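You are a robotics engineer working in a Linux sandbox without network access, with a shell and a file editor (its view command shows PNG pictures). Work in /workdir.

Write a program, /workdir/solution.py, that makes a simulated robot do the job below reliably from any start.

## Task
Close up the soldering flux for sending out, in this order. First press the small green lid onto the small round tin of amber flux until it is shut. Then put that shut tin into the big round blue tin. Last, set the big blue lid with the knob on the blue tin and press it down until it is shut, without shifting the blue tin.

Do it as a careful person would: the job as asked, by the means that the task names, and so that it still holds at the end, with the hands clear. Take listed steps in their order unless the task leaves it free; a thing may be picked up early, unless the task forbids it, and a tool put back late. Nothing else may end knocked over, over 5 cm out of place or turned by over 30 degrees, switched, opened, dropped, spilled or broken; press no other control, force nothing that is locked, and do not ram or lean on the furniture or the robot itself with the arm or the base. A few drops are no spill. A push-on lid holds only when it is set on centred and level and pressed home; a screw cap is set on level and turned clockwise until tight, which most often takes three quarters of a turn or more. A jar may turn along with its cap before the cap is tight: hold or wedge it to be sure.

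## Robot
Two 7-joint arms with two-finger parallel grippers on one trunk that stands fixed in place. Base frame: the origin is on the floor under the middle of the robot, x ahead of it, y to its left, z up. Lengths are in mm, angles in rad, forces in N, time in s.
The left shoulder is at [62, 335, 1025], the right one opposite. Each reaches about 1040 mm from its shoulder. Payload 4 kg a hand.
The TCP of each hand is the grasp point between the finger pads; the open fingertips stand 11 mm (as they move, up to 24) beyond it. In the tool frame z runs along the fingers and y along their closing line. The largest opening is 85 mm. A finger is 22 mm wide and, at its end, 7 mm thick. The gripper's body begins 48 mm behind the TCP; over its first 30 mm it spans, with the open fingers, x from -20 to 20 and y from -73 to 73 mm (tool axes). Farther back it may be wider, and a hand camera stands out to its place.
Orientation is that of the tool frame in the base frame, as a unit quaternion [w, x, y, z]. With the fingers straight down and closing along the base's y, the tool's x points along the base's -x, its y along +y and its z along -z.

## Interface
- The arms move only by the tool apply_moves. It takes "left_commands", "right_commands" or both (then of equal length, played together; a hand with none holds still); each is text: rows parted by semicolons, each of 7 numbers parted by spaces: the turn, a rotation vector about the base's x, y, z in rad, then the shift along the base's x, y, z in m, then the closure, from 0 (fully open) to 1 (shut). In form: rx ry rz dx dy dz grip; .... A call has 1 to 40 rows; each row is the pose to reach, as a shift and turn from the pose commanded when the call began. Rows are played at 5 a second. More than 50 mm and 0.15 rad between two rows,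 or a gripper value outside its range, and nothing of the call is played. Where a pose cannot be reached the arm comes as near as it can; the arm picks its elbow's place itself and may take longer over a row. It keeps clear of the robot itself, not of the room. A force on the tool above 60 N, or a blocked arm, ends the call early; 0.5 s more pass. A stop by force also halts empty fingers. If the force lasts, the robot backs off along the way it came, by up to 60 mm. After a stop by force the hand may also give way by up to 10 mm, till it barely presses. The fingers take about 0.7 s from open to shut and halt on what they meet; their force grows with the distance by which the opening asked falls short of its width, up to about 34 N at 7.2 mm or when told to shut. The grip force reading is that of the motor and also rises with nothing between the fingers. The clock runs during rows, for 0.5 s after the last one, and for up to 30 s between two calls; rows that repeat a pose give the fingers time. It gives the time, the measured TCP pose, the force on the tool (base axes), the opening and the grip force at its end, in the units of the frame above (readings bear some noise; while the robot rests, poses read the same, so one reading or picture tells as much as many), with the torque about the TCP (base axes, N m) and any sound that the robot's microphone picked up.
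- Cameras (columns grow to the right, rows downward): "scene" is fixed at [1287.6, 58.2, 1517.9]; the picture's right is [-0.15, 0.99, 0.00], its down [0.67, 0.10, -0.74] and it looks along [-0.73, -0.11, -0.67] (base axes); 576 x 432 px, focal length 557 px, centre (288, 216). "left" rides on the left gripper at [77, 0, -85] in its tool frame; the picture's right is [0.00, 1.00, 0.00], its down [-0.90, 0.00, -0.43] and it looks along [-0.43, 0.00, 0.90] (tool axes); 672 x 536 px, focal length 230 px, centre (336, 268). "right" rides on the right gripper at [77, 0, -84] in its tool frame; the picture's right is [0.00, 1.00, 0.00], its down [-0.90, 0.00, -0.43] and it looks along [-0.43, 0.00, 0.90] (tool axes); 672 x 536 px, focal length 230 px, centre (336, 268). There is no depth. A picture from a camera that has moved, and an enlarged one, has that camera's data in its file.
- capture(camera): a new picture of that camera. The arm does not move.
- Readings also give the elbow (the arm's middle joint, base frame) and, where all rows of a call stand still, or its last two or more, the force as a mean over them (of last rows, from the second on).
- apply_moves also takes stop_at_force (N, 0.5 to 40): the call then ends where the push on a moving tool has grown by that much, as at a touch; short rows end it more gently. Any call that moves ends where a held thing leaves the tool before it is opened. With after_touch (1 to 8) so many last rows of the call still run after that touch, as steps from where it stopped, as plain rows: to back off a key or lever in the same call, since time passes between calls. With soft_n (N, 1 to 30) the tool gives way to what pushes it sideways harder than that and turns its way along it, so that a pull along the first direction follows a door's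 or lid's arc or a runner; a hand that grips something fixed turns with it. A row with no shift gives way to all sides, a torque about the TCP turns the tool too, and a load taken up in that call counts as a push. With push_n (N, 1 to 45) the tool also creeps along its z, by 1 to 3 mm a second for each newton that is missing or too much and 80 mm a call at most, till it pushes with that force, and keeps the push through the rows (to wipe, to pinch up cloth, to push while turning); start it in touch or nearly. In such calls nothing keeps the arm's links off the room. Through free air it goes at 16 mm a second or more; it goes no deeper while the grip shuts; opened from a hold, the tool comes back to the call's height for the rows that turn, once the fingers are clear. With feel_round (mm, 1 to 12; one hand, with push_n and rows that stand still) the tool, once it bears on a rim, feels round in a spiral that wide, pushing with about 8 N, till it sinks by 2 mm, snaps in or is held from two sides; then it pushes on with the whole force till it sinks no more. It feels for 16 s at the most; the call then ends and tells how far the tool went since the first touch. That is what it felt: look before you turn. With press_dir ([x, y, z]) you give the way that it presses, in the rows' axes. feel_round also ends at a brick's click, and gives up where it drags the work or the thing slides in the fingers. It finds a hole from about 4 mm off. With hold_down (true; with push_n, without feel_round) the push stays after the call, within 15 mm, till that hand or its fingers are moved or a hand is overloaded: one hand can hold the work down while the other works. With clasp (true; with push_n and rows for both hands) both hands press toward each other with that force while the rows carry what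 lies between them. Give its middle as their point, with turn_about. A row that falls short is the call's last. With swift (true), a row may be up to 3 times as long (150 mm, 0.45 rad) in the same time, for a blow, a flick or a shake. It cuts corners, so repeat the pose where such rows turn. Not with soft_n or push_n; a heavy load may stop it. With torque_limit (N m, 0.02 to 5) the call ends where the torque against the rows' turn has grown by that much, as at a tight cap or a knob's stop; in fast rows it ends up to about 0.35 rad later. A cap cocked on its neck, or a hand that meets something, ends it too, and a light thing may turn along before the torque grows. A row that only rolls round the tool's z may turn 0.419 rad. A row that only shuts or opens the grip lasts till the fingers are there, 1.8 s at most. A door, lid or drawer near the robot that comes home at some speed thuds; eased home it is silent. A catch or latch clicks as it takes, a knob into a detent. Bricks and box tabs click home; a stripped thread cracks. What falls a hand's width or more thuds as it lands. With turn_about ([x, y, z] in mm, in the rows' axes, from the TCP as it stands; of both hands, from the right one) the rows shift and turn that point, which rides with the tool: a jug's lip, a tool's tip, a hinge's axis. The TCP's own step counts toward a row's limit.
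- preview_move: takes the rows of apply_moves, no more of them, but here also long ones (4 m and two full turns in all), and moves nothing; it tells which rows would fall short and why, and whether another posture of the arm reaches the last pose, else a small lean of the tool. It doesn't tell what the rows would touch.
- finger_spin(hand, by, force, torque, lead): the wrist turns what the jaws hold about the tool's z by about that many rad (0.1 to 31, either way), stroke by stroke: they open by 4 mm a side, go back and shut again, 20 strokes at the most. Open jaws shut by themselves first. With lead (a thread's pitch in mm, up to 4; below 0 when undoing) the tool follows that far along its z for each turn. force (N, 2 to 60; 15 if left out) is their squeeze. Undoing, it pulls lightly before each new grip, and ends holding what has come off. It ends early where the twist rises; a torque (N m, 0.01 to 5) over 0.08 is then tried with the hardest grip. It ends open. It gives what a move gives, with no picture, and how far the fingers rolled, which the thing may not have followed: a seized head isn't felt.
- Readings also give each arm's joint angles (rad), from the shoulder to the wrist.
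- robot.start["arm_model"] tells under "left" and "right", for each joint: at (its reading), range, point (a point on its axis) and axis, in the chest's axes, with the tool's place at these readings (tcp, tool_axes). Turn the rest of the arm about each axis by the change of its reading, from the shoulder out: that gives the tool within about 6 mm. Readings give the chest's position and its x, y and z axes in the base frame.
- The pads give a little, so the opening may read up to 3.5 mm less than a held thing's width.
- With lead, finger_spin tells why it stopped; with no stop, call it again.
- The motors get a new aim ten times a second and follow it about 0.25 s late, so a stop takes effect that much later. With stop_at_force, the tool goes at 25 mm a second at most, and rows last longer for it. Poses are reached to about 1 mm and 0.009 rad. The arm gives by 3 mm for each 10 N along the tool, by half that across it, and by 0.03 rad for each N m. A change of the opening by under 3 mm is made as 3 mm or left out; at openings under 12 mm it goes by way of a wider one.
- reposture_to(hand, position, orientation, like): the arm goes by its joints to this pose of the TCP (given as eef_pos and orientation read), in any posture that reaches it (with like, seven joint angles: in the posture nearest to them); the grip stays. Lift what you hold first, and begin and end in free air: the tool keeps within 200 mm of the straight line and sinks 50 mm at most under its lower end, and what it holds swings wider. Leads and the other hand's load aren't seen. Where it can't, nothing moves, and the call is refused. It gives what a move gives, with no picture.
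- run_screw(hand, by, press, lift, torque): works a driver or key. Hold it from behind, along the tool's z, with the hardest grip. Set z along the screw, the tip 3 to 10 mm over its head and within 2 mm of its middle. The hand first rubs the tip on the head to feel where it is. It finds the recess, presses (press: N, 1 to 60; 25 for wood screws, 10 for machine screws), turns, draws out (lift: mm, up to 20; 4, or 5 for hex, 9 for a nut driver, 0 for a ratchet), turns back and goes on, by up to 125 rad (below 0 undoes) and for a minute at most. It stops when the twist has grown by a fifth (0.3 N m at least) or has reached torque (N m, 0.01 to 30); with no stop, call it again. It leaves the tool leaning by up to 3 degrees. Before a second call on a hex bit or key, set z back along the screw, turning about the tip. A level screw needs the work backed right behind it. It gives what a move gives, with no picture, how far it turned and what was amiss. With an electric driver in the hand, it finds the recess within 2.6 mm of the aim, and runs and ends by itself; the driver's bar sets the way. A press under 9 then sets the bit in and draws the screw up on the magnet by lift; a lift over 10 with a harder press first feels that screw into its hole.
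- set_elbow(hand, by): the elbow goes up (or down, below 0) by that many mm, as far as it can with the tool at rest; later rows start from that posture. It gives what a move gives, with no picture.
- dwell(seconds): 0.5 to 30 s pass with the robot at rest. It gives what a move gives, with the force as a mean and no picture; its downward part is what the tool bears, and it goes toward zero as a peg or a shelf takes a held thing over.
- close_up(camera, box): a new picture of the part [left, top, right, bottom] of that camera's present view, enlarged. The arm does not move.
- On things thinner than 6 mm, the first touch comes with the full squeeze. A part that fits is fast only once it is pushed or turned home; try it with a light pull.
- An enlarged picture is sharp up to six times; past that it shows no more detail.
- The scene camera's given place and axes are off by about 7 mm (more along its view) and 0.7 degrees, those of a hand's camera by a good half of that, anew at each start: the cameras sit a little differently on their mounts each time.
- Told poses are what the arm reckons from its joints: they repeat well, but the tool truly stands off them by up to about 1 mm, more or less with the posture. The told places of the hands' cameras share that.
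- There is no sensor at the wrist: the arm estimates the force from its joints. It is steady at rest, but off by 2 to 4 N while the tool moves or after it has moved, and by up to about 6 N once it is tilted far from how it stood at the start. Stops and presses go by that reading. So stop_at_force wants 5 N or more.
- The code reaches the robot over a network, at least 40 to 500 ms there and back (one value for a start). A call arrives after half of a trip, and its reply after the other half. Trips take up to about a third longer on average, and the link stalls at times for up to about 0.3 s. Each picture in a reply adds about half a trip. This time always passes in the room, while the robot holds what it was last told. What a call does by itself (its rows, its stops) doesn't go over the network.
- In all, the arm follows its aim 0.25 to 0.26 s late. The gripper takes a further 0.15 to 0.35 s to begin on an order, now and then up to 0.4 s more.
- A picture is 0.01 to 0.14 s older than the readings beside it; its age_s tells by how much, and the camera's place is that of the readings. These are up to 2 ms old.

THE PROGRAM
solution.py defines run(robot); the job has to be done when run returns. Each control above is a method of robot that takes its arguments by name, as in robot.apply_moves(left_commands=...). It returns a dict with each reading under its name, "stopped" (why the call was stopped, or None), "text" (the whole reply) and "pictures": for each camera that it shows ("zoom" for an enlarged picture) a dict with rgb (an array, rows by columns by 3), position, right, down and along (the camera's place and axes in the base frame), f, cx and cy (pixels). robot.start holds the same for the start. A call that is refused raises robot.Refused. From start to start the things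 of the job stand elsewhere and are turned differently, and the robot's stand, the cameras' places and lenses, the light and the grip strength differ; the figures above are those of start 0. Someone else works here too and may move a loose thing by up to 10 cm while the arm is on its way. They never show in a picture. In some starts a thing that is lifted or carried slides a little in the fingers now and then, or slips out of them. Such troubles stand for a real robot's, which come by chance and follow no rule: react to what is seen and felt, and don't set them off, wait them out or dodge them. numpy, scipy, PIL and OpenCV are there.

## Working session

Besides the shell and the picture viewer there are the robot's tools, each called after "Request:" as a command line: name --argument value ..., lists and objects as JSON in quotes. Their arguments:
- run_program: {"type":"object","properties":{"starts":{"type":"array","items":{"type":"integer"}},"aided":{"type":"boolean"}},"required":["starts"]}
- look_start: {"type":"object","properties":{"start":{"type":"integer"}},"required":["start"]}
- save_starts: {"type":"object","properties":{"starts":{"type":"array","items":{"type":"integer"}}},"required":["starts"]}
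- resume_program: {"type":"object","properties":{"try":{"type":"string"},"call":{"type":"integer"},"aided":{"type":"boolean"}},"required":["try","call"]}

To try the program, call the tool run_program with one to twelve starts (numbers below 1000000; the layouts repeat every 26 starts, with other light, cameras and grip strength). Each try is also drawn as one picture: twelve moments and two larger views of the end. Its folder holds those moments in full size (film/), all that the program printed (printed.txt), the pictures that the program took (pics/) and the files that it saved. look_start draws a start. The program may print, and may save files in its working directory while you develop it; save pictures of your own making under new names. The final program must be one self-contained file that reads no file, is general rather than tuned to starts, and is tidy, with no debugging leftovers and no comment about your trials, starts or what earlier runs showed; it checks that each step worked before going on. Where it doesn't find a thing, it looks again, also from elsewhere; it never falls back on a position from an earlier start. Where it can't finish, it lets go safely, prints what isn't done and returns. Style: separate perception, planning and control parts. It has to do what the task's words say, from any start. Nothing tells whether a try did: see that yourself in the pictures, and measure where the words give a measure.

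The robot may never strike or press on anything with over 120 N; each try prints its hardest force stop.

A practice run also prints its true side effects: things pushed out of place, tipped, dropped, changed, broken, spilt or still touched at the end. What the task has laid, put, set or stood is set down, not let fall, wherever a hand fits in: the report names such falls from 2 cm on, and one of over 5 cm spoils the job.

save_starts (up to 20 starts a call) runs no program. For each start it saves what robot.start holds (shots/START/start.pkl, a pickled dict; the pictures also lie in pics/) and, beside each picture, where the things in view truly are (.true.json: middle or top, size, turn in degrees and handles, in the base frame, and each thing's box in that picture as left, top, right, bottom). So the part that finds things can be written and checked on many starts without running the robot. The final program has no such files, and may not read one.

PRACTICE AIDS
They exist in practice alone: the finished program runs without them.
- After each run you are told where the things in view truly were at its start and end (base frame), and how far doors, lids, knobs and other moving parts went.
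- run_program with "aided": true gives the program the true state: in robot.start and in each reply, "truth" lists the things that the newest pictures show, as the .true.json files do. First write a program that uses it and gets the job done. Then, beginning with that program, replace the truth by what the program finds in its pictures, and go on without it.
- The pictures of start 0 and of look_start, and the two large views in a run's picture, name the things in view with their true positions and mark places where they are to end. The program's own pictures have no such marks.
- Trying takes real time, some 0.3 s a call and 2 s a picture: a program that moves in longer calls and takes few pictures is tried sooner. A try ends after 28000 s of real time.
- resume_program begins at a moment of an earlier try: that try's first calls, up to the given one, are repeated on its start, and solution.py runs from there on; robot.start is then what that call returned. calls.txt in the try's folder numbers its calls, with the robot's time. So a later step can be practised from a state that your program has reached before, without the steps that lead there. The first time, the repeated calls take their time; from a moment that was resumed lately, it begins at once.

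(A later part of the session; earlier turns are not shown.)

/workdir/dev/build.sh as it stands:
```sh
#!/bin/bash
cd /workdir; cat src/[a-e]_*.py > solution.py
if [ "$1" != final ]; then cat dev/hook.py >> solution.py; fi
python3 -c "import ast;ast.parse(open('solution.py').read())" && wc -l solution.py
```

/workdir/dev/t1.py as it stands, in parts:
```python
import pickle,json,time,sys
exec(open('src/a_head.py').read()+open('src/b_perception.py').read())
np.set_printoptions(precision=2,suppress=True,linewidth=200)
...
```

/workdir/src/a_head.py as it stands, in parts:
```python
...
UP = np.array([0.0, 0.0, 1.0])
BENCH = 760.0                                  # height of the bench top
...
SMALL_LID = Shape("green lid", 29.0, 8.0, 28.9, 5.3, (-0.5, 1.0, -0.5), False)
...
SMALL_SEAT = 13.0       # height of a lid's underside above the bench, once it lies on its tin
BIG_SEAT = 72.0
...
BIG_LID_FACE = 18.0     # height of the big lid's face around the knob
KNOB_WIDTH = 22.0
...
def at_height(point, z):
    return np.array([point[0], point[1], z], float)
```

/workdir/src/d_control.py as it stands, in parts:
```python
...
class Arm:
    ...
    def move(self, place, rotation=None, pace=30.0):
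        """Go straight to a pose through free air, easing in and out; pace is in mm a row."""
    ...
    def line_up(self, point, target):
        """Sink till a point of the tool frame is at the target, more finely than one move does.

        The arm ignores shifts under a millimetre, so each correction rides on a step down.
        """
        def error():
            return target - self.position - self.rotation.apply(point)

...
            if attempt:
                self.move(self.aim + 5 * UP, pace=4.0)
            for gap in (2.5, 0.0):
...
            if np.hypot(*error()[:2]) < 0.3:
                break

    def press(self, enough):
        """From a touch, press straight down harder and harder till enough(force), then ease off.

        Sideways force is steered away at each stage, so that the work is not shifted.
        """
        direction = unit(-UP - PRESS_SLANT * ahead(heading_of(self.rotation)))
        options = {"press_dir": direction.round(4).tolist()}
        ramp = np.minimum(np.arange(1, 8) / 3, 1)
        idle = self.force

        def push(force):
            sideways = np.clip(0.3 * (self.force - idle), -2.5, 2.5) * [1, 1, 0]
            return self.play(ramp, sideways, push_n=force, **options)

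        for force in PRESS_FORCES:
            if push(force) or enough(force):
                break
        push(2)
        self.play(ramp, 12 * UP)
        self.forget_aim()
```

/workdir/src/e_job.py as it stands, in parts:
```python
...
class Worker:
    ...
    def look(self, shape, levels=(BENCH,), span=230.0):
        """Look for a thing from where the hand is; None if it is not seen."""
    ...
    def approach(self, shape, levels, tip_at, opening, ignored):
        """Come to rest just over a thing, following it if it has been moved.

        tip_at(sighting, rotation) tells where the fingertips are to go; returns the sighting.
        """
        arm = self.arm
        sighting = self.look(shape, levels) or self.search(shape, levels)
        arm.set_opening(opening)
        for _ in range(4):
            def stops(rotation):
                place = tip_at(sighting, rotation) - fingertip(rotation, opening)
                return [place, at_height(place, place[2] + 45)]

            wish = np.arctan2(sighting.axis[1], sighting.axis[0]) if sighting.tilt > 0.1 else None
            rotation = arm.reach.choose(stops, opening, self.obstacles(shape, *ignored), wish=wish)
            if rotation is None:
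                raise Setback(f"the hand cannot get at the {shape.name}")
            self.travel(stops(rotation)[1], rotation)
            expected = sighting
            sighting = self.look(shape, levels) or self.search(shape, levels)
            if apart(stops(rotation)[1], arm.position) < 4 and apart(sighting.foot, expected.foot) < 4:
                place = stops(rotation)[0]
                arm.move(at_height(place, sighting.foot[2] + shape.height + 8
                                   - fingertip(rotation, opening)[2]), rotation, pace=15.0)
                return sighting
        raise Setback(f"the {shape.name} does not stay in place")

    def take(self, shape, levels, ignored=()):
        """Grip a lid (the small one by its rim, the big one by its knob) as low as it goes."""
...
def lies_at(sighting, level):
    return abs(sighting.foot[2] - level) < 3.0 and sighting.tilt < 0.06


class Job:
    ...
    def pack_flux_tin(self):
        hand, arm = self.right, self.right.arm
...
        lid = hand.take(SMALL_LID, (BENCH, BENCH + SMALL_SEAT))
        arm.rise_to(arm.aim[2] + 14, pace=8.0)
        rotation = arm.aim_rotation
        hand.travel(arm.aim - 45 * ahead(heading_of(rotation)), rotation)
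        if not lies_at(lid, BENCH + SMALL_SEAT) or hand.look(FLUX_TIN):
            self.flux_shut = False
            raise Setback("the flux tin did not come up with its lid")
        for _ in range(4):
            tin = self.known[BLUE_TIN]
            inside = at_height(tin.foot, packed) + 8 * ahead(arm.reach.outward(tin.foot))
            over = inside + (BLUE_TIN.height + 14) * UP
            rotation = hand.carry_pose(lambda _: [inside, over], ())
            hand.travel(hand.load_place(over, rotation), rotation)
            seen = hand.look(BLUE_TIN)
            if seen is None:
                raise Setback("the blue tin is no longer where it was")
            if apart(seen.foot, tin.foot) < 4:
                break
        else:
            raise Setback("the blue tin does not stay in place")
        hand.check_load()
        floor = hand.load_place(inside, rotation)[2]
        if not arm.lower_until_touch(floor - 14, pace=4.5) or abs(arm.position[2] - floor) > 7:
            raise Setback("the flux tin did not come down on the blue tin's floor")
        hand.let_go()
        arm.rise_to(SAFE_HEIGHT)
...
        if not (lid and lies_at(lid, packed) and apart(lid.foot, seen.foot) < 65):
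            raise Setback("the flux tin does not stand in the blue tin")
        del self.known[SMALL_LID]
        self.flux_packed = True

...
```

```bash
cd /workdir && python3 - <<'EOF'
import re
p='src/d_control.py'; s=open(p).read()
old=s[s.index("        for _ in range(4):\n            for gap in (2.5, 0.0):"):s.index("    def press(self, enough)")]
new='''        for attempt in range(3):
            if attempt:
                self.move(self.aim + 5 * UP, pace=4.0)
            for gap in (2.5, 0.0):
                self.move(self.aim + error() * [0.7, 0.7, 1.0] + gap * UP, pace=4.0)
            if np.hypot(*error()[:2]) < 0.3:
                break

'''
s=s.replace(old,new); open(p,'w').write(s)
p='src/a_head.py'; s=open(p).read()
s=s.replace("BIG_LID_FACE = 18.0","BLUE_TIN_FLOOR = 3.0\nBIG_LID_FACE = 18.0"); open(p,'w').write(s)
p='src/e_job.py'; s=open(p).read()
s=s.replace("""inside = at_height(tin.foot, BENCH + SMALL_SEAT) + 8""","""inside = at_height(tin.foot, packed) + 8""")
s=s.replace("""        lid = hand.take(SMALL_LID, (BENCH, BENCH + SMALL_SEAT))
        arm.rise_to""","""        packed = BENCH + BLUE_TIN_FLOOR + SMALL_SEAT
        lid = hand.take(SMALL_LID, (BENCH, BENCH + SMALL_SEAT))
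        arm.rise_to""")
s=s.replace("""        lid = hand.look(SMALL_LID, (BENCH + SMALL_SEAT,))
        if not (lid and lies_at(lid, BENCH + SMALL_SEAT) and""","""        lid = hand.look(SMALL_LID, (packed,))
        if not (lid and lies_at(lid, packed) and""")
open(p,'w').write(s)
EOF
dev/build.sh
```

```text
1073 solution.py
```

Request:
run_program --starts '[1,2,3,4,5,7]' --aided true

```text
start 1: the program ran to its end; ended at 585 s after 363 calls; force stops 0; side effects: none; picture: runs/010_start1/film.png
truly, at the start (base frame, mm): flux tin middle [700.0, -266.0, 769.0], turned 166.0 degrees; spares tin middle [742.0, -35.0, 802.0], turned 162.0 degrees; lid middle [740.0, 350.0, 777.0], turned -90.0 degrees
truly, at the end (base frame, mm): flux tin middle [742.0, -30.0, 773.0], turned 165.0 degrees; spares tin middle [733.0, -34.0, 802.0], turned 162.0 degrees; lid middle [740.0, 350.0, 777.0], turned -90.0 degrees; torch charging plug middle [688.0, -601.0, 797.0], turned -90.0 degrees; torch slider middle [631.0, -605.0, 792.0], slid to 0.0 (shut 0.0, open 7.0); yellow torch middle [649.0, -605.0, 775.0], turned -90.0 degrees; soldering iron switch middle [649.0, -685.0, 800.0], turned to -12.0 degrees (shut -12.0, open 12.0); power strip switch middle [740.0, -685.0, 800.0], turned to 12.0 degrees (shut -12.0, open 12.0); six volt battery middle [915.0, 495.0, 813.0], turned -93.0 degrees; soldering iron plug middle [653.0, -758.0, 810.0], turned -90.0 degrees; black meter lead middle [925.0, 333.0, 763.0]; power strip cord middle [845.0, -685.0, 790.0]; six volt battery middle [975.0, 491.0, 813.0], turned -89.0 degrees; power strip plug middle [743.0, -758.0, 810.0], turned -90.0 degrees; worn power switch button middle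 [981.0, -478.0, 807.0], slid to -0.0 (shut 0.0, open 3.0); worn power switch middle [989.0, -464.0, 805.0], turned -118.0 degrees
truly, parts that move: torch slider slides from 0 (shut) to 7 (open) mm: 0 at the start, 0 to 0 on the way, 0 at the end; soldering iron switch turns from -12 (shut) to 12 (open) degrees: -12 at the start, -12 to -12 on the way, -12 at the end; power strip switch turns from -12 (shut) to 12 (open) degrees: 12 at the start, 12 to 12 on the way, 12 at the end; new power switch button slides from 0 (shut) to 3 (open) mm: -0 at the start, -0 to -0 on the way, -0 at the end; worn power switch button slides from 0 (shut) to 3 (open) mm: -0 at the start, -0 to -0 on the way, -0 at the end; fan speed slider slides from 0 (shut) to 5 (open) mm: 0 at the start, 0 to 0 on the way, 0 at the end; night lamp slider slides from 0 (shut) to 5 (open) mm: 0 at the start, 0 to 0 on the way, 0 at the end; voltmeter dial turns from 0 (shut) to 90 (open) degrees: 0 at the start, 0 to 0 on the way, 0 at the end
Setback: the green lid did not go onto the flux tin.
Setback: the green lid does not lie level on the flux tin.
Setback: the flux tin does not stand in the blue tin.
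Setback: the flux tin does not stand in the blue tin.
Setback: the flux tin does not stand in the blue tin.
Setback: the flux tin does not stand in the blue tin.
Setback: the flux tin does not stand in the blue tin.
Setback: the flux tin does not stand in the blue tin.
Not done: putting it into the blue tin, shutting the blue tin.

start 2: the program ran to its end; ended at 394 s after 239 calls; force stops 0; side effects: none; picture: runs/010_start2/film.png
truly, at the start (base frame, mm): flux tin middle [811.0, -386.0, 769.0], turned 126.0 degrees; spares tin middle [728.0, 28.0, 802.0], turned -39.0 degrees; lid middle [740.0, 300.0, 777.0], turned -90.0 degrees
truly, at the end (base frame, mm): flux tin middle [735.0, 31.0, 773.0], turned 160.0 degrees; spares tin middle [728.0, 28.0, 802.0], turned -39.0 degrees; lid middle [740.0, 300.0, 777.0], turned -90.0 degrees; torch charging plug middle [688.0, -651.0, 797.0], turned -90.0 degrees; torch slider middle [631.0, -655.0, 792.0], slid to 0.0 (shut 0.0, open 7.0); yellow torch middle [649.0, -655.0, 775.0], turned -90.0 degrees; six volt battery middle [915.0, 445.0, 813.0], turned -93.0 degrees; soldering iron switch middle [649.0, -735.0, 800.0], turned to -12.0 degrees (shut -12.0, open 12.0); power strip switch middle [740.0, -735.0, 800.0], turned to 12.0 degrees (shut -12.0, open 12.0); six volt battery middle [975.0, 441.0, 813.0], turned -89.0 degrees; black meter lead middle [925.0, 283.0, 763.0]; worn power switch button middle [981.0, -528.0, 807.0], slid to -0.0 (shut 0.0, open 3.0); fan bottom plate middle [1004.0, -414.0, 787.0], turned -68.0 degrees; worn power switch middle [989.0, -514.0, 805.0], turned -118.0 degrees; soldering iron plug middle [653.0, -808.0, 810.0], turned -90.0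 degrees; red battery connector middle [1011.0, -422.0, 807.0], turned -68.0 degrees
truly, parts that move: torch slider slides from 0 (shut) to 7 (open) mm: 0 at the start, 0 to 0 on the way, 0 at the end; soldering iron switch turns from -12 (shut) to 12 (open) degrees: -12 at the start, -12 to -12 on the way, -12 at the end; power strip switch turns from -12 (shut) to 12 (open) degrees: 12 at the start, 12 to 12 on the way, 12 at the end; new power switch button slides from 0 (shut) to 3 (open) mm: -0 at the start, -0 to -0 on the way, -0 at the end; voltmeter dial turns from 0 (shut) to 90 (open) degrees: 0 at the start, 0 to 0 on the way, 0 at the end; worn power switch button slides from 0 (shut) to 3 (open) mm: -0 at the start, -0 to -0 on the way, -0 at the end; fan speed slider slides from 0 (shut) to 5 (open) mm: 0 at the start, 0 to 0 on the way, 0 at the end; night lamp slider slides from 0 (shut) to 5 (open) mm: 0 at the start, 0 to 0 on the way, 0 at the end
Setback: the flux tin did not come up with its lid.
No snap was heard from the green lid; lifting it will show whether it holds.
Setback: the flux tin did not come up with its lid.
No snap was heard from the green lid; lifting it will show whether it holds.
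Setback: the flux tin does not stand in the blue tin.
Setback: the fingers did not come down round the green lid.
Setback: the fingers did not come down round the green lid.
Setback: the fingers did not come down round the green lid.
Setback: the fingers did not come down round the green lid.
Setback: the fingers did not come down round the green lid.
Not done: putting it into the blue tin, shutting the blue tin.

start 3: the program ran to its end; ended at 580 s after 318 calls; force stops 0; side effects: none; picture: runs/010_start3/film.png
truly, at the start (base frame, mm): flux tin middle [782.0, -135.0, 769.0], turned 78.0 degrees; spares tin middle [728.0, 64.0, 802.0], turned 177.0 degrees; lid middle [740.0, 300.0, 777.0], turned -90.0 degrees
truly, at the end (base frame, mm): spares tin middle [728.0, 64.0, 802.0], turned 177.0 degrees; lid middle [728.0, 63.0, 849.0], turned -108.0 degrees; torch charging plug middle [688.0, -651.0, 797.0], turned -90.0 degrees; torch slider middle [631.0, -655.0, 792.0], slid to 0.0 (shut 0.0, open 7.0); yellow torch middle [649.0, -655.0, 775.0], turned -90.0 degrees; six volt battery middle [915.0, 445.0, 813.0], turned -93.0 degrees; soldering iron switch middle [649.0, -735.0, 800.0], turned to -12.0 degrees (shut -12.0, open 12.0); power strip switch middle [740.0, -735.0, 800.0], turned to 12.0 degrees (shut -12.0, open 12.0); six volt battery middle [975.0, 441.0, 813.0], turned -89.0 degrees; black meter lead middle [925.0, 283.0, 763.0]; worn power switch button middle [981.0, -528.0, 807.0], slid to -0.0 (shut 0.0, open 3.0); fan bottom plate middle [1004.0, -414.0, 787.0], turned -68.0 degrees; worn power switch middle [989.0, -514.0, 805.0], turned -118.0 degrees; soldering iron plug middle [653.0, -808.0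, 810.0], turned -90.0 degrees; red battery connector middle [1011.0, -422.0, 807.0], turned -68.0 degrees; power strip cord middle [845.0, -735.0, 790.0]
truly, parts that move: torch slider slides from 0 (shut) to 7 (open) mm: 0 at the start, 0 to 0 on the way, 0 at the end; soldering iron switch turns from -12 (shut) to 12 (open) degrees: -12 at the start, -12 to -12 on the way, -12 at the end; power strip switch turns from -12 (shut) to 12 (open) degrees: 12 at the start, 12 to 12 on the way, 12 at the end; new power switch button slides from 0 (shut) to 3 (open) mm: -0 at the start, -0 to -0 on the way, -0 at the end; voltmeter dial turns from 0 (shut) to 90 (open) degrees: 0 at the start, 0 to 0 on the way, 0 at the end; worn power switch button slides from 0 (shut) to 3 (open) mm: -0 at the start, -0 to -0 on the way, -0 at the end
Setback: the green lid did not go onto the flux tin.
Setback: the flux tin is no longer where it was.
Setback: the flux tin is no longer where it was.
Setback: the left hand was stopped on its way (stopped in row 10 (left hand): the held thing left the tool; the commanded pose is now the measured one).
All three steps are done.

start 4: the program ran to its end; ended at 265 s after 155 calls; force stops 0; side effects: none; picture: runs/010_start4/film.png
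truly, at the start (base frame, mm): flux tin middle [804.0, -196.0, 769.0], turned -103.0 degrees; spares tin middle [682.0, -28.0, 802.0], turned 99.0 degrees; lid middle [690.0, 250.0, 777.0], turned -90.0 degrees
truly, at the end (base frame, mm): spares tin middle [682.0, -28.0, 802.0], turned 99.0 degrees; lid middle [682.0, -28.0, 849.0], turned -112.0 degrees; six volt battery middle [865.0, 395.0, 813.0], turned -93.0 degrees; torch charging plug middle [638.0, -701.0, 797.0], turned -90.0 degrees; torch slider middle [581.0, -705.0, 792.0], slid to 0.0 (shut 0.0, open 7.0); six volt battery middle [925.0, 391.0, 813.0], turned -89.0 degrees; yellow torch middle [599.0, -705.0, 775.0], turned -90.0 degrees; fan bottom plate middle [954.0, -464.0, 787.0], turned -68.0 degrees; black meter lead middle [875.0, 233.0, 763.0]; red battery connector middle [961.0, -472.0, 807.0], turned -68.0 degrees; black battery wire middle [961.0, -439.0, 796.0]; worn power switch button middle [931.0, -578.0, 807.0], slid to -0.0 (shut 0.0, open 3.0); worn power switch middle [939.0, -564.0, 805.0], turned -118.0 degrees; red battery wire middle [973.0, -460.0, 815.0]; six volt battery middle [985.0, 387.0, 813.0], turned -85.0 degrees; fan control board middle [969.0, -529.0, 807.0], turned -118.0 degrees
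truly, parts that move: torch slider slides from 0 (shut) to 7 (open) mm: 0 at the start, 0 to 0 on the way, 0 at the end; new power switch button slides from 0 (shut) to 3 (open) mm: -0 at the start, -0 to -0 on the way, -0 at the end; worn power switch button slides from 0 (shut) to 3 (open) mm: -0 at the start, -0 to -0 on the way, -0 at the end; voltmeter dial turns from 0 (shut) to 90 (open) degrees: 0 at the start, 0 to 0 on the way, 0 at the end; brass wool slides from 0 (shut) to 11 (open) mm: -0 at the start, -0 to -0 on the way, -0 at the end
All three steps are done.

start 5: the program ran to its end; ended at 313 s after 205 calls; force stops 0; side effects: none; picture: runs/010_start5/film.png
truly, at the start (base frame, mm): flux tin middle [811.0, -357.0, 769.0], turned -74.0 degrees; spares tin middle [759.0, 33.0, 802.0], turned 96.0 degrees; lid middle [790.0, 300.0, 777.0], turned -90.0 degrees
truly, at the end (base frame, mm): spares tin middle [759.0, 33.0, 802.0], turned 96.0 degrees; lid middle [759.0, 33.0, 849.0], turned -111.0 degrees; torch slider middle [681.0, -655.0, 792.0], slid to 0.0 (shut 0.0, open 7.0); torch charging plug middle [738.0, -651.0, 797.0], turned -90.0 degrees; yellow torch middle [699.0, -655.0, 775.0], turned -90.0 degrees; soldering iron switch middle [699.0, -735.0, 800.0], turned to -12.0 degrees (shut -12.0, open 12.0); power strip switch middle [791.0, -735.0, 800.0], turned to 12.0 degrees (shut -12.0, open 12.0); soldering iron plug middle [703.0, -808.0, 810.0], turned -90.0 degrees
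truly, parts that move: torch slider slides from 0 (shut) to 7 (open) mm: 0 at the start, 0 to 0 on the way, 0 at the end; soldering iron switch turns from -12 (shut) to 12 (open) degrees: -12 at the start, -12 to -12 on the way, -12 at the end; power strip switch turns from -12 (shut) to 12 (open) degrees: 12 at the start, 12 to 12 on the way, 12 at the end; new power switch button slides from 0 (shut) to 3 (open) mm: -0 at the start, -0 to -0 on the way, -0 at the end; voltmeter dial turns from 0 (shut) to 90 (open) degrees: 0 at the start, 0 to 0 on the way, 0 at the end; brass wool slides from 0 (shut) to 11 (open) mm: -0 at the start, -0 to -0 on the way, -0 at the end
Setback: the green lid cannot be brought there level.
All three steps are done.

start 7: the program ran to its end; ended at 340 s after 200 calls; force stops 0; side effects: none; picture: runs/010_start7/film.png
truly, at the start (base frame, mm): flux tin middle [597.0, -197.0, 769.0], turned 21.0 degrees; spares tin middle [693.0, -10.0, 802.0], turned 179.0 degrees; lid middle [690.0, 350.0, 777.0], turned -90.0 degrees
truly, at the end (base frame, mm): spares tin middle [693.0, -10.0, 802.0], turned 179.0 degrees; lid middle [693.0, -11.0, 849.0], turned -121.0 degrees; torch charging plug middle [638.0, -601.0, 797.0], turned -90.0 degrees; torch slider middle [581.0, -605.0, 792.0], slid to 0.0 (shut 0.0, open 7.0); yellow torch middle [599.0, -605.0, 775.0], turned -90.0 degrees; six volt battery middle [865.0, 495.0, 813.0], turned -93.0 degrees; soldering iron switch middle [599.0, -685.0, 800.0], turned to -12.0 degrees (shut -12.0, open 12.0); power strip switch middle [690.0, -685.0, 800.0], turned to 12.0 degrees (shut -12.0, open 12.0); black meter lead middle [875.0, 333.0, 763.0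]; worn power switch button middle [931.0, -478.0, 807.0], slid to -0.0 (shut 0.0, open 3.0); worn power switch middle [939.0, -464.0, 805.0], turned -118.0 degrees; power strip cord middle [795.0, -685.0, 790.0]; charger lead middle [865.0, -611.0, 778.0]; fan bottom plate middle [954.0, -364.0, 787.0], turned -68.0 degrees; soldering iron plug middle [603.0, -758.0, 810.0], turned -90.0 degrees; red battery connector middle [961.0, -372.0, 807.0], turned -68.0 degrees
truly, parts that move: voltmeter dial turns from 0 (shut) to 90 (open) degrees: 0 at the start, 0 to 0 on the way, 0 at the end; torch slider slides from 0 (shut) to 7 (open) mm: 0 at the start, 0 to 0 on the way, 0 at the end; soldering iron switch turns from -12 (shut) to 12 (open) degrees: -12 at the start, -12 to -12 on the way, -12 at the end; power strip switch turns from -12 (shut) to 12 (open) degrees: 12 at the start, 12 to 12 on the way, 12 at the end; new power switch button slides from 0 (shut) to 3 (open) mm: -0 at the start, -0 to -0 on the way, -0 at the end; worn power switch button slides from 0 (shut) to 3 (open) mm: -0 at the start, -0 to -0 on the way, -0 at the end; fan speed slider slides from 0 (shut) to 5 (open) mm: 0 at the start, 0 to 0 on the way, 0 at the end; brass wool slides from 0 (shut) to 11 (open) mm: -0 at the start, -0 to -0 on the way, -0 at the end
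Setback: the right hand was stopped on its way (stopped in row 12 (right hand): the held thing left the tool; the commanded pose is now the measured one).
Setback: the left hand was stopped on its way (stopped in row 5 (left hand): the held thing left the tool; the commanded pose is now the measured one).
All three steps are done.
```

```bash
cd /workdir && cat > dev/lg.sh <<'EOF'
#!/bin/bash
# usage: lg.sh run [from] [to]
sed -e 's/ j \[[^]]*\]//' -e 's/shut_flux_tin/SF/; s/pack_flux_tin/PF/; s/shut_blue_tin/SB/; s/lower_until_touch/lower/; s/  */ /g' runs/$1/log.txt | grep -v "move<line_up\|move<calibrate\|move<travel<[a-z_]* [rl] [^\x27]*$\|move<get_ready\|set_opening\|rise_to\|move<hover\|move<move\|move<withdraw" | cut -c1-170 | sed -n "${2:-1},${3:-400}p"
EOF
chmod +x dev/lg.sh; dev/lg.sh 010_start1 1 110
```

```text
 mount (array([ 0.64, 0.38, -0.37]), array([ 2.25, -2.63, -2.66]))
 see look<search<<module> blue tin [741.59 -34.37 759.16] tilt 0.0 sup 0.89 err [-0.41 0.63 -0.34] truetilt 0
 see look<SF green lid [ 829.93 -200.19 759.58] tilt 0.0 sup 1.00 err [-0.07 -0.19 -0.42] truetilt 0
 see look<search<SF flux tin [ 699.63 -265.54 760.08] tilt 0.0 sup 1.00 err [-0.37 0.46 0.08] truetilt 0
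 see look<approach<take green lid [ 830.11 -199.42 759.54] tilt 0.0 sup 1.00 err [ 0.11 0.58 -0.46] truetilt 0
#26 t60 move<travel<approach r [830.7, -199.3, 920.4] F [0.3, -1.1, -1.8] w 69.1 
#27 t62 move<travel<approach r [830.5, -199.4, 824.4] F [0.2, 1.0, 0.7] w 69.1 
 see look<approach<take green lid [ 829.61 -199.78 759.76] tilt 0.0 sup 1.00 err [-0.39 0.22 -0.24] truetilt 0
#30 t66 move<approach<take r [830.1, -199.0, 795.6] F [-1.4, 0.8, 0.3] w 69.1 
#31 t68 lower<take<SF r [830.6, -199.6, 779.1] F [0.6, -1.1, -0.2] w 69.1 ['touch']
#32 t70 move<take<SF r [830.3, -198.9, 782.0] F [-0.3, 1.4, 0.0] w 69.1 
 see check_load<take<SF green lid [ 829.28 -199.04 760.3 ] tilt 0.0 sup 0.93 err [-0.72 0.96 0.3 ] truetilt 0
#37 t79 move<travel<set_on r [656.2, -271.0, 809.0] F [0.1, 1.4, -0.7] w 59.2 
 see look<set_on<SF flux tin [ 699.87 -265.63 760.17] tilt 0.0 sup 0.81 err [-0.13 0.37 0.17] truetilt 0
#40 t82 move<set_on<SF r [700.9, -265.9, 808.7] F [1.3, -1.8, 1.8] w 59.2 
 see check_load<set_on<SF green lid [ 699.58 -265.01 787.02] tilt 0.0 sup 0.96 err [-0.42 0.99 0.02] truetilt 0
 lined up err [ 0.01 -0.28 0.12]
#48 t93 lower<set_on<SF r [702.1, -266.8, 799.5] F [-1.0, -0.4, 0.1] w 59.2 ['touch']
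#50 t97 move<travel<set_on r [656.9, -270.7, 808.9] F [1.3, 1.1, 1.5] w 59.2 
 see look<set_on<SF flux tin [ 699.79 -265.84 759.92] tilt 0.0 sup 0.80 err [-0.21 0.16 -0.08] truetilt 0
#53 t100 move<set_on<SF r [701.1, -266.2, 808.5] F [-0.8, -0.7, -1.6] w 59.2 
 see check_load<set_on<SF green lid [ 699.99 -265.33 787.66] tilt 0.0 sup 0.94 err [-0.01 0.67 0.66] truetilt 3
 lined up err [-0.35 -0.39 -0.54]
#64 t115 lower<set_on<SF r [701.6, -267.0, 798.7] F [0.5, 0.7, -1.2] w 59.2 ['touch']
#66 t119 move<travel<set_on r [656.7, -271.1, 808.4] F [1.0, -0.2, -0.6] w 59.2 
 see look<set_on<SF flux tin [ 699.27 -266.09 760.03] tilt 0.0 sup 0.79 err [0.27 0.91 0.03] truetilt 0
#69 t122 move<set_on<SF r [700.8, -267.2, 808.0] F [0.7, 1.0, -0.4] w 59.2 
 see check_load<set_on<SF green lid [ 699.13 -266.47 786.24] tilt 7.3 sup 0.96 err [-0.87 0.53 0.24] truetilt 7
#73 t127 move<travel<set_on r [653.1, -271.5, 817.0] F [1.6, -0.8, -0.1] w 59.2 
#74 t128 move<travel<set_on r [653.8, -271.7, 809.4] F [-1.2, 0.3, 0.8] w 59.2 
 see look<set_on<SF flux tin [ 699.28 -266.1 760.2 ] tilt 0.0 sup 0.78 err [0.28 0.9 0.2 ] truetilt 0
#77 t131 move<set_on<SF r [698.8, -267.2, 809.3] F [-0.3, -0.1, -0.2] w 59.2 
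 see check_load<set_on<SF green lid [ 699.45 -265.95 787.21] tilt 0.0 sup 0.96 err [-0.55 1.05 0.21] truetilt 1
 lined up err [-0.03 -0.26 0.01]
#82 t138 lower<set_on<SF r [699.4, -267.5, 798.7] F [-0.5, 0.7, -0.2] w 59.2 ['touch']
#84 t141 move<travel<set_on r [654.2, -271.6, 809.7] F [0.4, 1.2, -0.5] w 59.2 
 see look<set_on<SF flux tin [ 698.74 -266.46 760.21] tilt 0.0 sup 0.78 err [-0.26 0.54 0.21] truetilt 0
#87 t145 move<set_on<SF r [698.4, -267.6, 809.1] F [0.1, -0.5, 1.1] w 59.2 
 see check_load<set_on<SF green lid [ 699.03 -266.35 788.9 ] tilt 0.0 sup 0.92 err [-0.97 0.65 0.9 ] truetilt 8
 lined up err [ 0.29 -0.19 -0.7 ]
#98 t160 lower<set_on<SF r [699.0, -267.8, 798.1] F [-0.4, 1.2, -0.8] w 59.2 ['touch']
>>> Setback: the green lid did not go onto the flux tin.
#100 t163 recover<<module> r [698.6, -267.7, 806.8] F [0.1, 0.1, 0.3] w 59.2 
#101 t167 move<travel<recover r [829.1, -200.9, 806.9] F [0.6, -0.3, -2.3] w 59.2 
#102 t169 move<travel<recover r [829.3, -201.5, 795.1] F [-0.2, 0.9, -0.1] w 59.2 
#103 t171 lower<recover r [829.6, -200.3, 781.8] F [0.8, -0.1, -0.4] w 59.5 ['touch']
 see look<SF green lid [ 830.69 -199.91 759.16] tilt 0.0 sup 1.00 err [-0.31 0.09 -0.84] truetilt 0
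 see look<SF flux tin [ 698.43 -266.67 760.04] tilt 0.0 sup 0.40 err [-0.57 0.33 0.04] truetilt 0
 see look<approach<take green lid [ 830.67 -199.9 759.13] tilt 0.0 sup 1.00 err [-0.33 0.1 -0.87] truetilt 0
#113 t184 move<travel<approach r [831.2, -199.1, 919.7] F [0.2, -0.8, 0.6] w 69.1 
#114 t186 move<travel<approach r [831.5, -199.2, 824.7] F [1.8, 0.8, -0.4] w 69.1 
 see look<approach<take green lid [ 830.55 -199.84 759.94] tilt 0.0 sup 1.00 err [-0.45 0.16 -0.06] truetilt 0
#117 t190 move<approach<take r [831.3, -199.8, 795.3] F [-0.7, 0.0, 1.5] w 69.1 
#118 t193 lower<take<SF r [832.2, -199.5, 779.2] F [-1.8, -1.6, 0.1] w 69.8 ['touch']
#119 t194 move<take<SF r [831.4, -199.5, 781.5] F [0.7, 1.4, -0.6] w 69.1 
 see check_load<take<SF green lid [ 830.52 -199.29 760.11] tilt 0.0 sup 0.95 err [-0.48 0.71 0.11] truetilt 0
#124 t204 move<travel<set_on r [654.7, -272.0, 808.6] F [0.3, -1.3, -1.3] w 59.2 
 see look<set_on<SF flux tin [ 698.51 -266.66 760.1 ] tilt 0.0 sup 0.81 err [-0.49 0.34 0.1 ] truetilt 0
#127 t207 move<set_on<SF r [699.7, -267.2, 808.6] F [-0.5, 1.8, 0.5] w 59.2 
 see check_load<set_on<SF green lid [ 698.41 -266.25 786.66] tilt 0.0 sup 0.96 err [-0.59 0.75 -0.34] truetilt 0
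 lined up err [-0.24 -0.03 0.56]
#135 t218 lower<set_on<SF r [700.5, -267.7, 797.7] F [-1.0, 1.2, 1.1] w 59.2 ['touch']
#137 t222 move<travel<set_on r [656.0, -272.3, 808.3] F [0.7, -0.3, -2.1] w 59.2 
 see look<set_on<SF flux tin [ 698.31 -266.59 760.24] tilt 0.0 sup 0.80 err [-0.69 0.41 0.24] truetilt 0
#140 t225 move<set_on<SF r [700.5, -267.5, 808.5] F [1.4, -0.5, 0.5] w 59.2 
 see check_load<set_on<SF green lid [ 698.89 -266.59 786.65] tilt 23.9 sup 0.94 err [-1.11 0.41 -0.35] truetilt 7
#144 t231 move<travel<set_on r [646.7, -273.0, 824.4] F [0.8, -0.9, -1.5] w 59.2 
#145 t232 move<travel<set_on r [646.9, -272.9, 806.8] F [0.2, -0.1, 1.1] w 59.2 
 see look<set_on<SF flux tin [ 698.48 -266.63 760.23] tilt 0.0 sup 0.75 err [-0.52 0.37 0.23] truetilt 0
#148 t235 move<set_on<SF r [691.9, -268.2, 807.7] F [1.2, -1.4, -0.1] w 59.2 
 see check_load<set_on<SF green lid [ 699.36 -266.2 786.65] tilt 0.0 sup 0.88 err [ 1.36 0.8 -0.35] truetilt 17
 lined up err [-0.52 0.38 0.24]
#159 t251 lower<set_on<SF r [691.8, -268.2, 795.9] F [0.4, 0.5, 0.9] w 59.2 ['touch']
 see look<SF green lid [ 697.41 -266.81 776.01] tilt 0.0 sup 1.00 err [0.41 1.19 0.01] truetilt 6
>>> Setback: the green lid does not lie level on the flux tin.
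#164 t258 recover<<module> r [690.6, -268.2, 840.5] F [0.9, -0.8, -0.8] w 69.1 
 see look<SF green lid [ 697.22 -266.94 775.51] tilt 0.0 sup 1.00 err [ 0.22 1.06 -0.49] truetilt 6
 see look<approach<press_home green lid [ 697.23 -266.92 775.45] tilt 0.0 sup 1.00 err [ 0.23 1.08 -0.55] truetilt 6
#172 t269 move<travel<approach r [697.6, -266.3, 920.2] F [-0.2, 0.4, -0.9] w 0.0 
#173 t271 move<travel<approach r [697.3, -267.2, 854.9] F [-0.5, 0.9, -0.9] w 0.0 
 see look<approach<press_home green lid [ 696.77 -266.95 774.64] tilt 0.0 sup 0.66 err [-0.23 1.05 -1.36] truetilt 6
#176 t274 move<approach<press_home r [696.9, -266.8, 816.7] F [1.0, 0.2, -0.6] w 0.0 
#177 t276 lower<press_home<SF r [696.8, -266.8, 807.4] F [-0.3, 0.0, 1.3] w 0.0 ['touch']
#178 t278 push<press<press_home r [696.7, -266.8, 806.9] F [-1.4, -0.4, 11.4] w 0.0 10 
#179 t280 push<press<press_home r [696.7, -266.6, 805.7] F [-0.7, 0.4, 15.5] w 0.0 17 ['heard: snap']
#180 t282 push<press<press_home r [696.5, -266.6, 805.6] F [-3.0, 0.3, 26.2] w 0.0 24 
#181 t284 push<press<press_home r [695.4, -266.8, 806.2] F [-1.2, -0.1, 2.4] w 0.0 2 
#182 t287 press<press_home<SF r [695.0, -267.3, 816.3] F [-1.1, -1.3, -1.4] w 0.0 
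 see look<approach<take green lid [ 696. -267.06 772.04] tilt 0.0 sup 0.73 err [-0. -0.06 0.04] truetilt 0
#187 t294 move<travel<approach r [694.0, -267.3, 854.2] F [-1.3, 1.3, 0.0] w 69.1 
#188 t295 move<travel<approach r [693.6, -267.4, 824.5] F [1.0, -0.3, 2.1] w 69.1 
 see look<approach<take green lid [ 696.01 -266.95 772.05] tilt 0.0 sup 1.00 err [0.01 0.05 0.05] truetilt 0
#191 t298 move<approach<take r [693.5, -266.9, 807.5] F [-1.1, 0.5, 0.9] w 69.1 
#192 t302 lower<take<PF r [694.3, -266.6, 779.4] F [0.2, 1.1, 1.2] w 69.8 ['touch']
#193 t304 move<take<PF r [694.2, -266.7, 782.1] F [-0.9, -1.7, -1.4] w 69.8 
 see check_load<take<PF green lid [ 696. -265.3 772.34] tilt 0.0 sup 0.87 err [0. 0.7 0.34] truetilt 0
#198 t310 move<travel<PF r [649.3, -271.5, 796.0] F [-0.2, -0.1, -3.0] w 59.2 
#201 t320 move<travel<PF r [747.2, -32.4, 884.3] F [-1.1, 0.1, -1.6] w 59.2 
 see look<PF blue tin [741.5 -34.67 759.69] tilt 0.0 sup 0.59 err [-0.5 0.33 0.19] truetilt 0
 see check_load<PF green lid [748.89 -31.21 874.4 ] tilt 0.0 sup 0.94 err [-0.11 0.79 0.4 ] truetilt 0
#206 t327 lower<PF r [747.5, -32.3, 786.3] F [0.0, 0.6, -0.8] w 59.2 ['touch']
>>> Setback: the flux tin does not stand in the blue tin.
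#211 t336 recover<<module> r [747.4, -32.3, 920.0] F [-0.9, 0.8, -2.9] w 68.8 
 see look<approach<take green lid [748.94 -30.97 773.9 ] tilt 0.0 sup 1.00 err [-0.06 1.03 -2.1 ] truetilt 0
#215 t341 move<travel<approach r [746.9, -31.8, 964.3] F [0.9, -0.8, 0.1] w 68.8 
#216 t344 move<travel<approach r [746.7, -32.1, 824.0] F [-3.5, -1.0, 0.6] w 68.8 
 see look<approach<take green lid [748.74 -31.23 775.34] tilt 0.0 sup 1.00 err [-0.26 0.77 -0.66] truetilt 0
#219 t348 move<approach<take r [746.6, -32.1, 811.0] F [-0.6, 2.2, -1.0] w 68.8 
#220 t351 lower<take<PF r [746.3, -31.7, 783.5] F [-1.1, -0.1, -0.4] w 69.1 ['touch']
#221 t353 move<take<PF r [746.3, -32.1, 786.7] F [-0.3, 0.6, 0.3] w 68.8 
```

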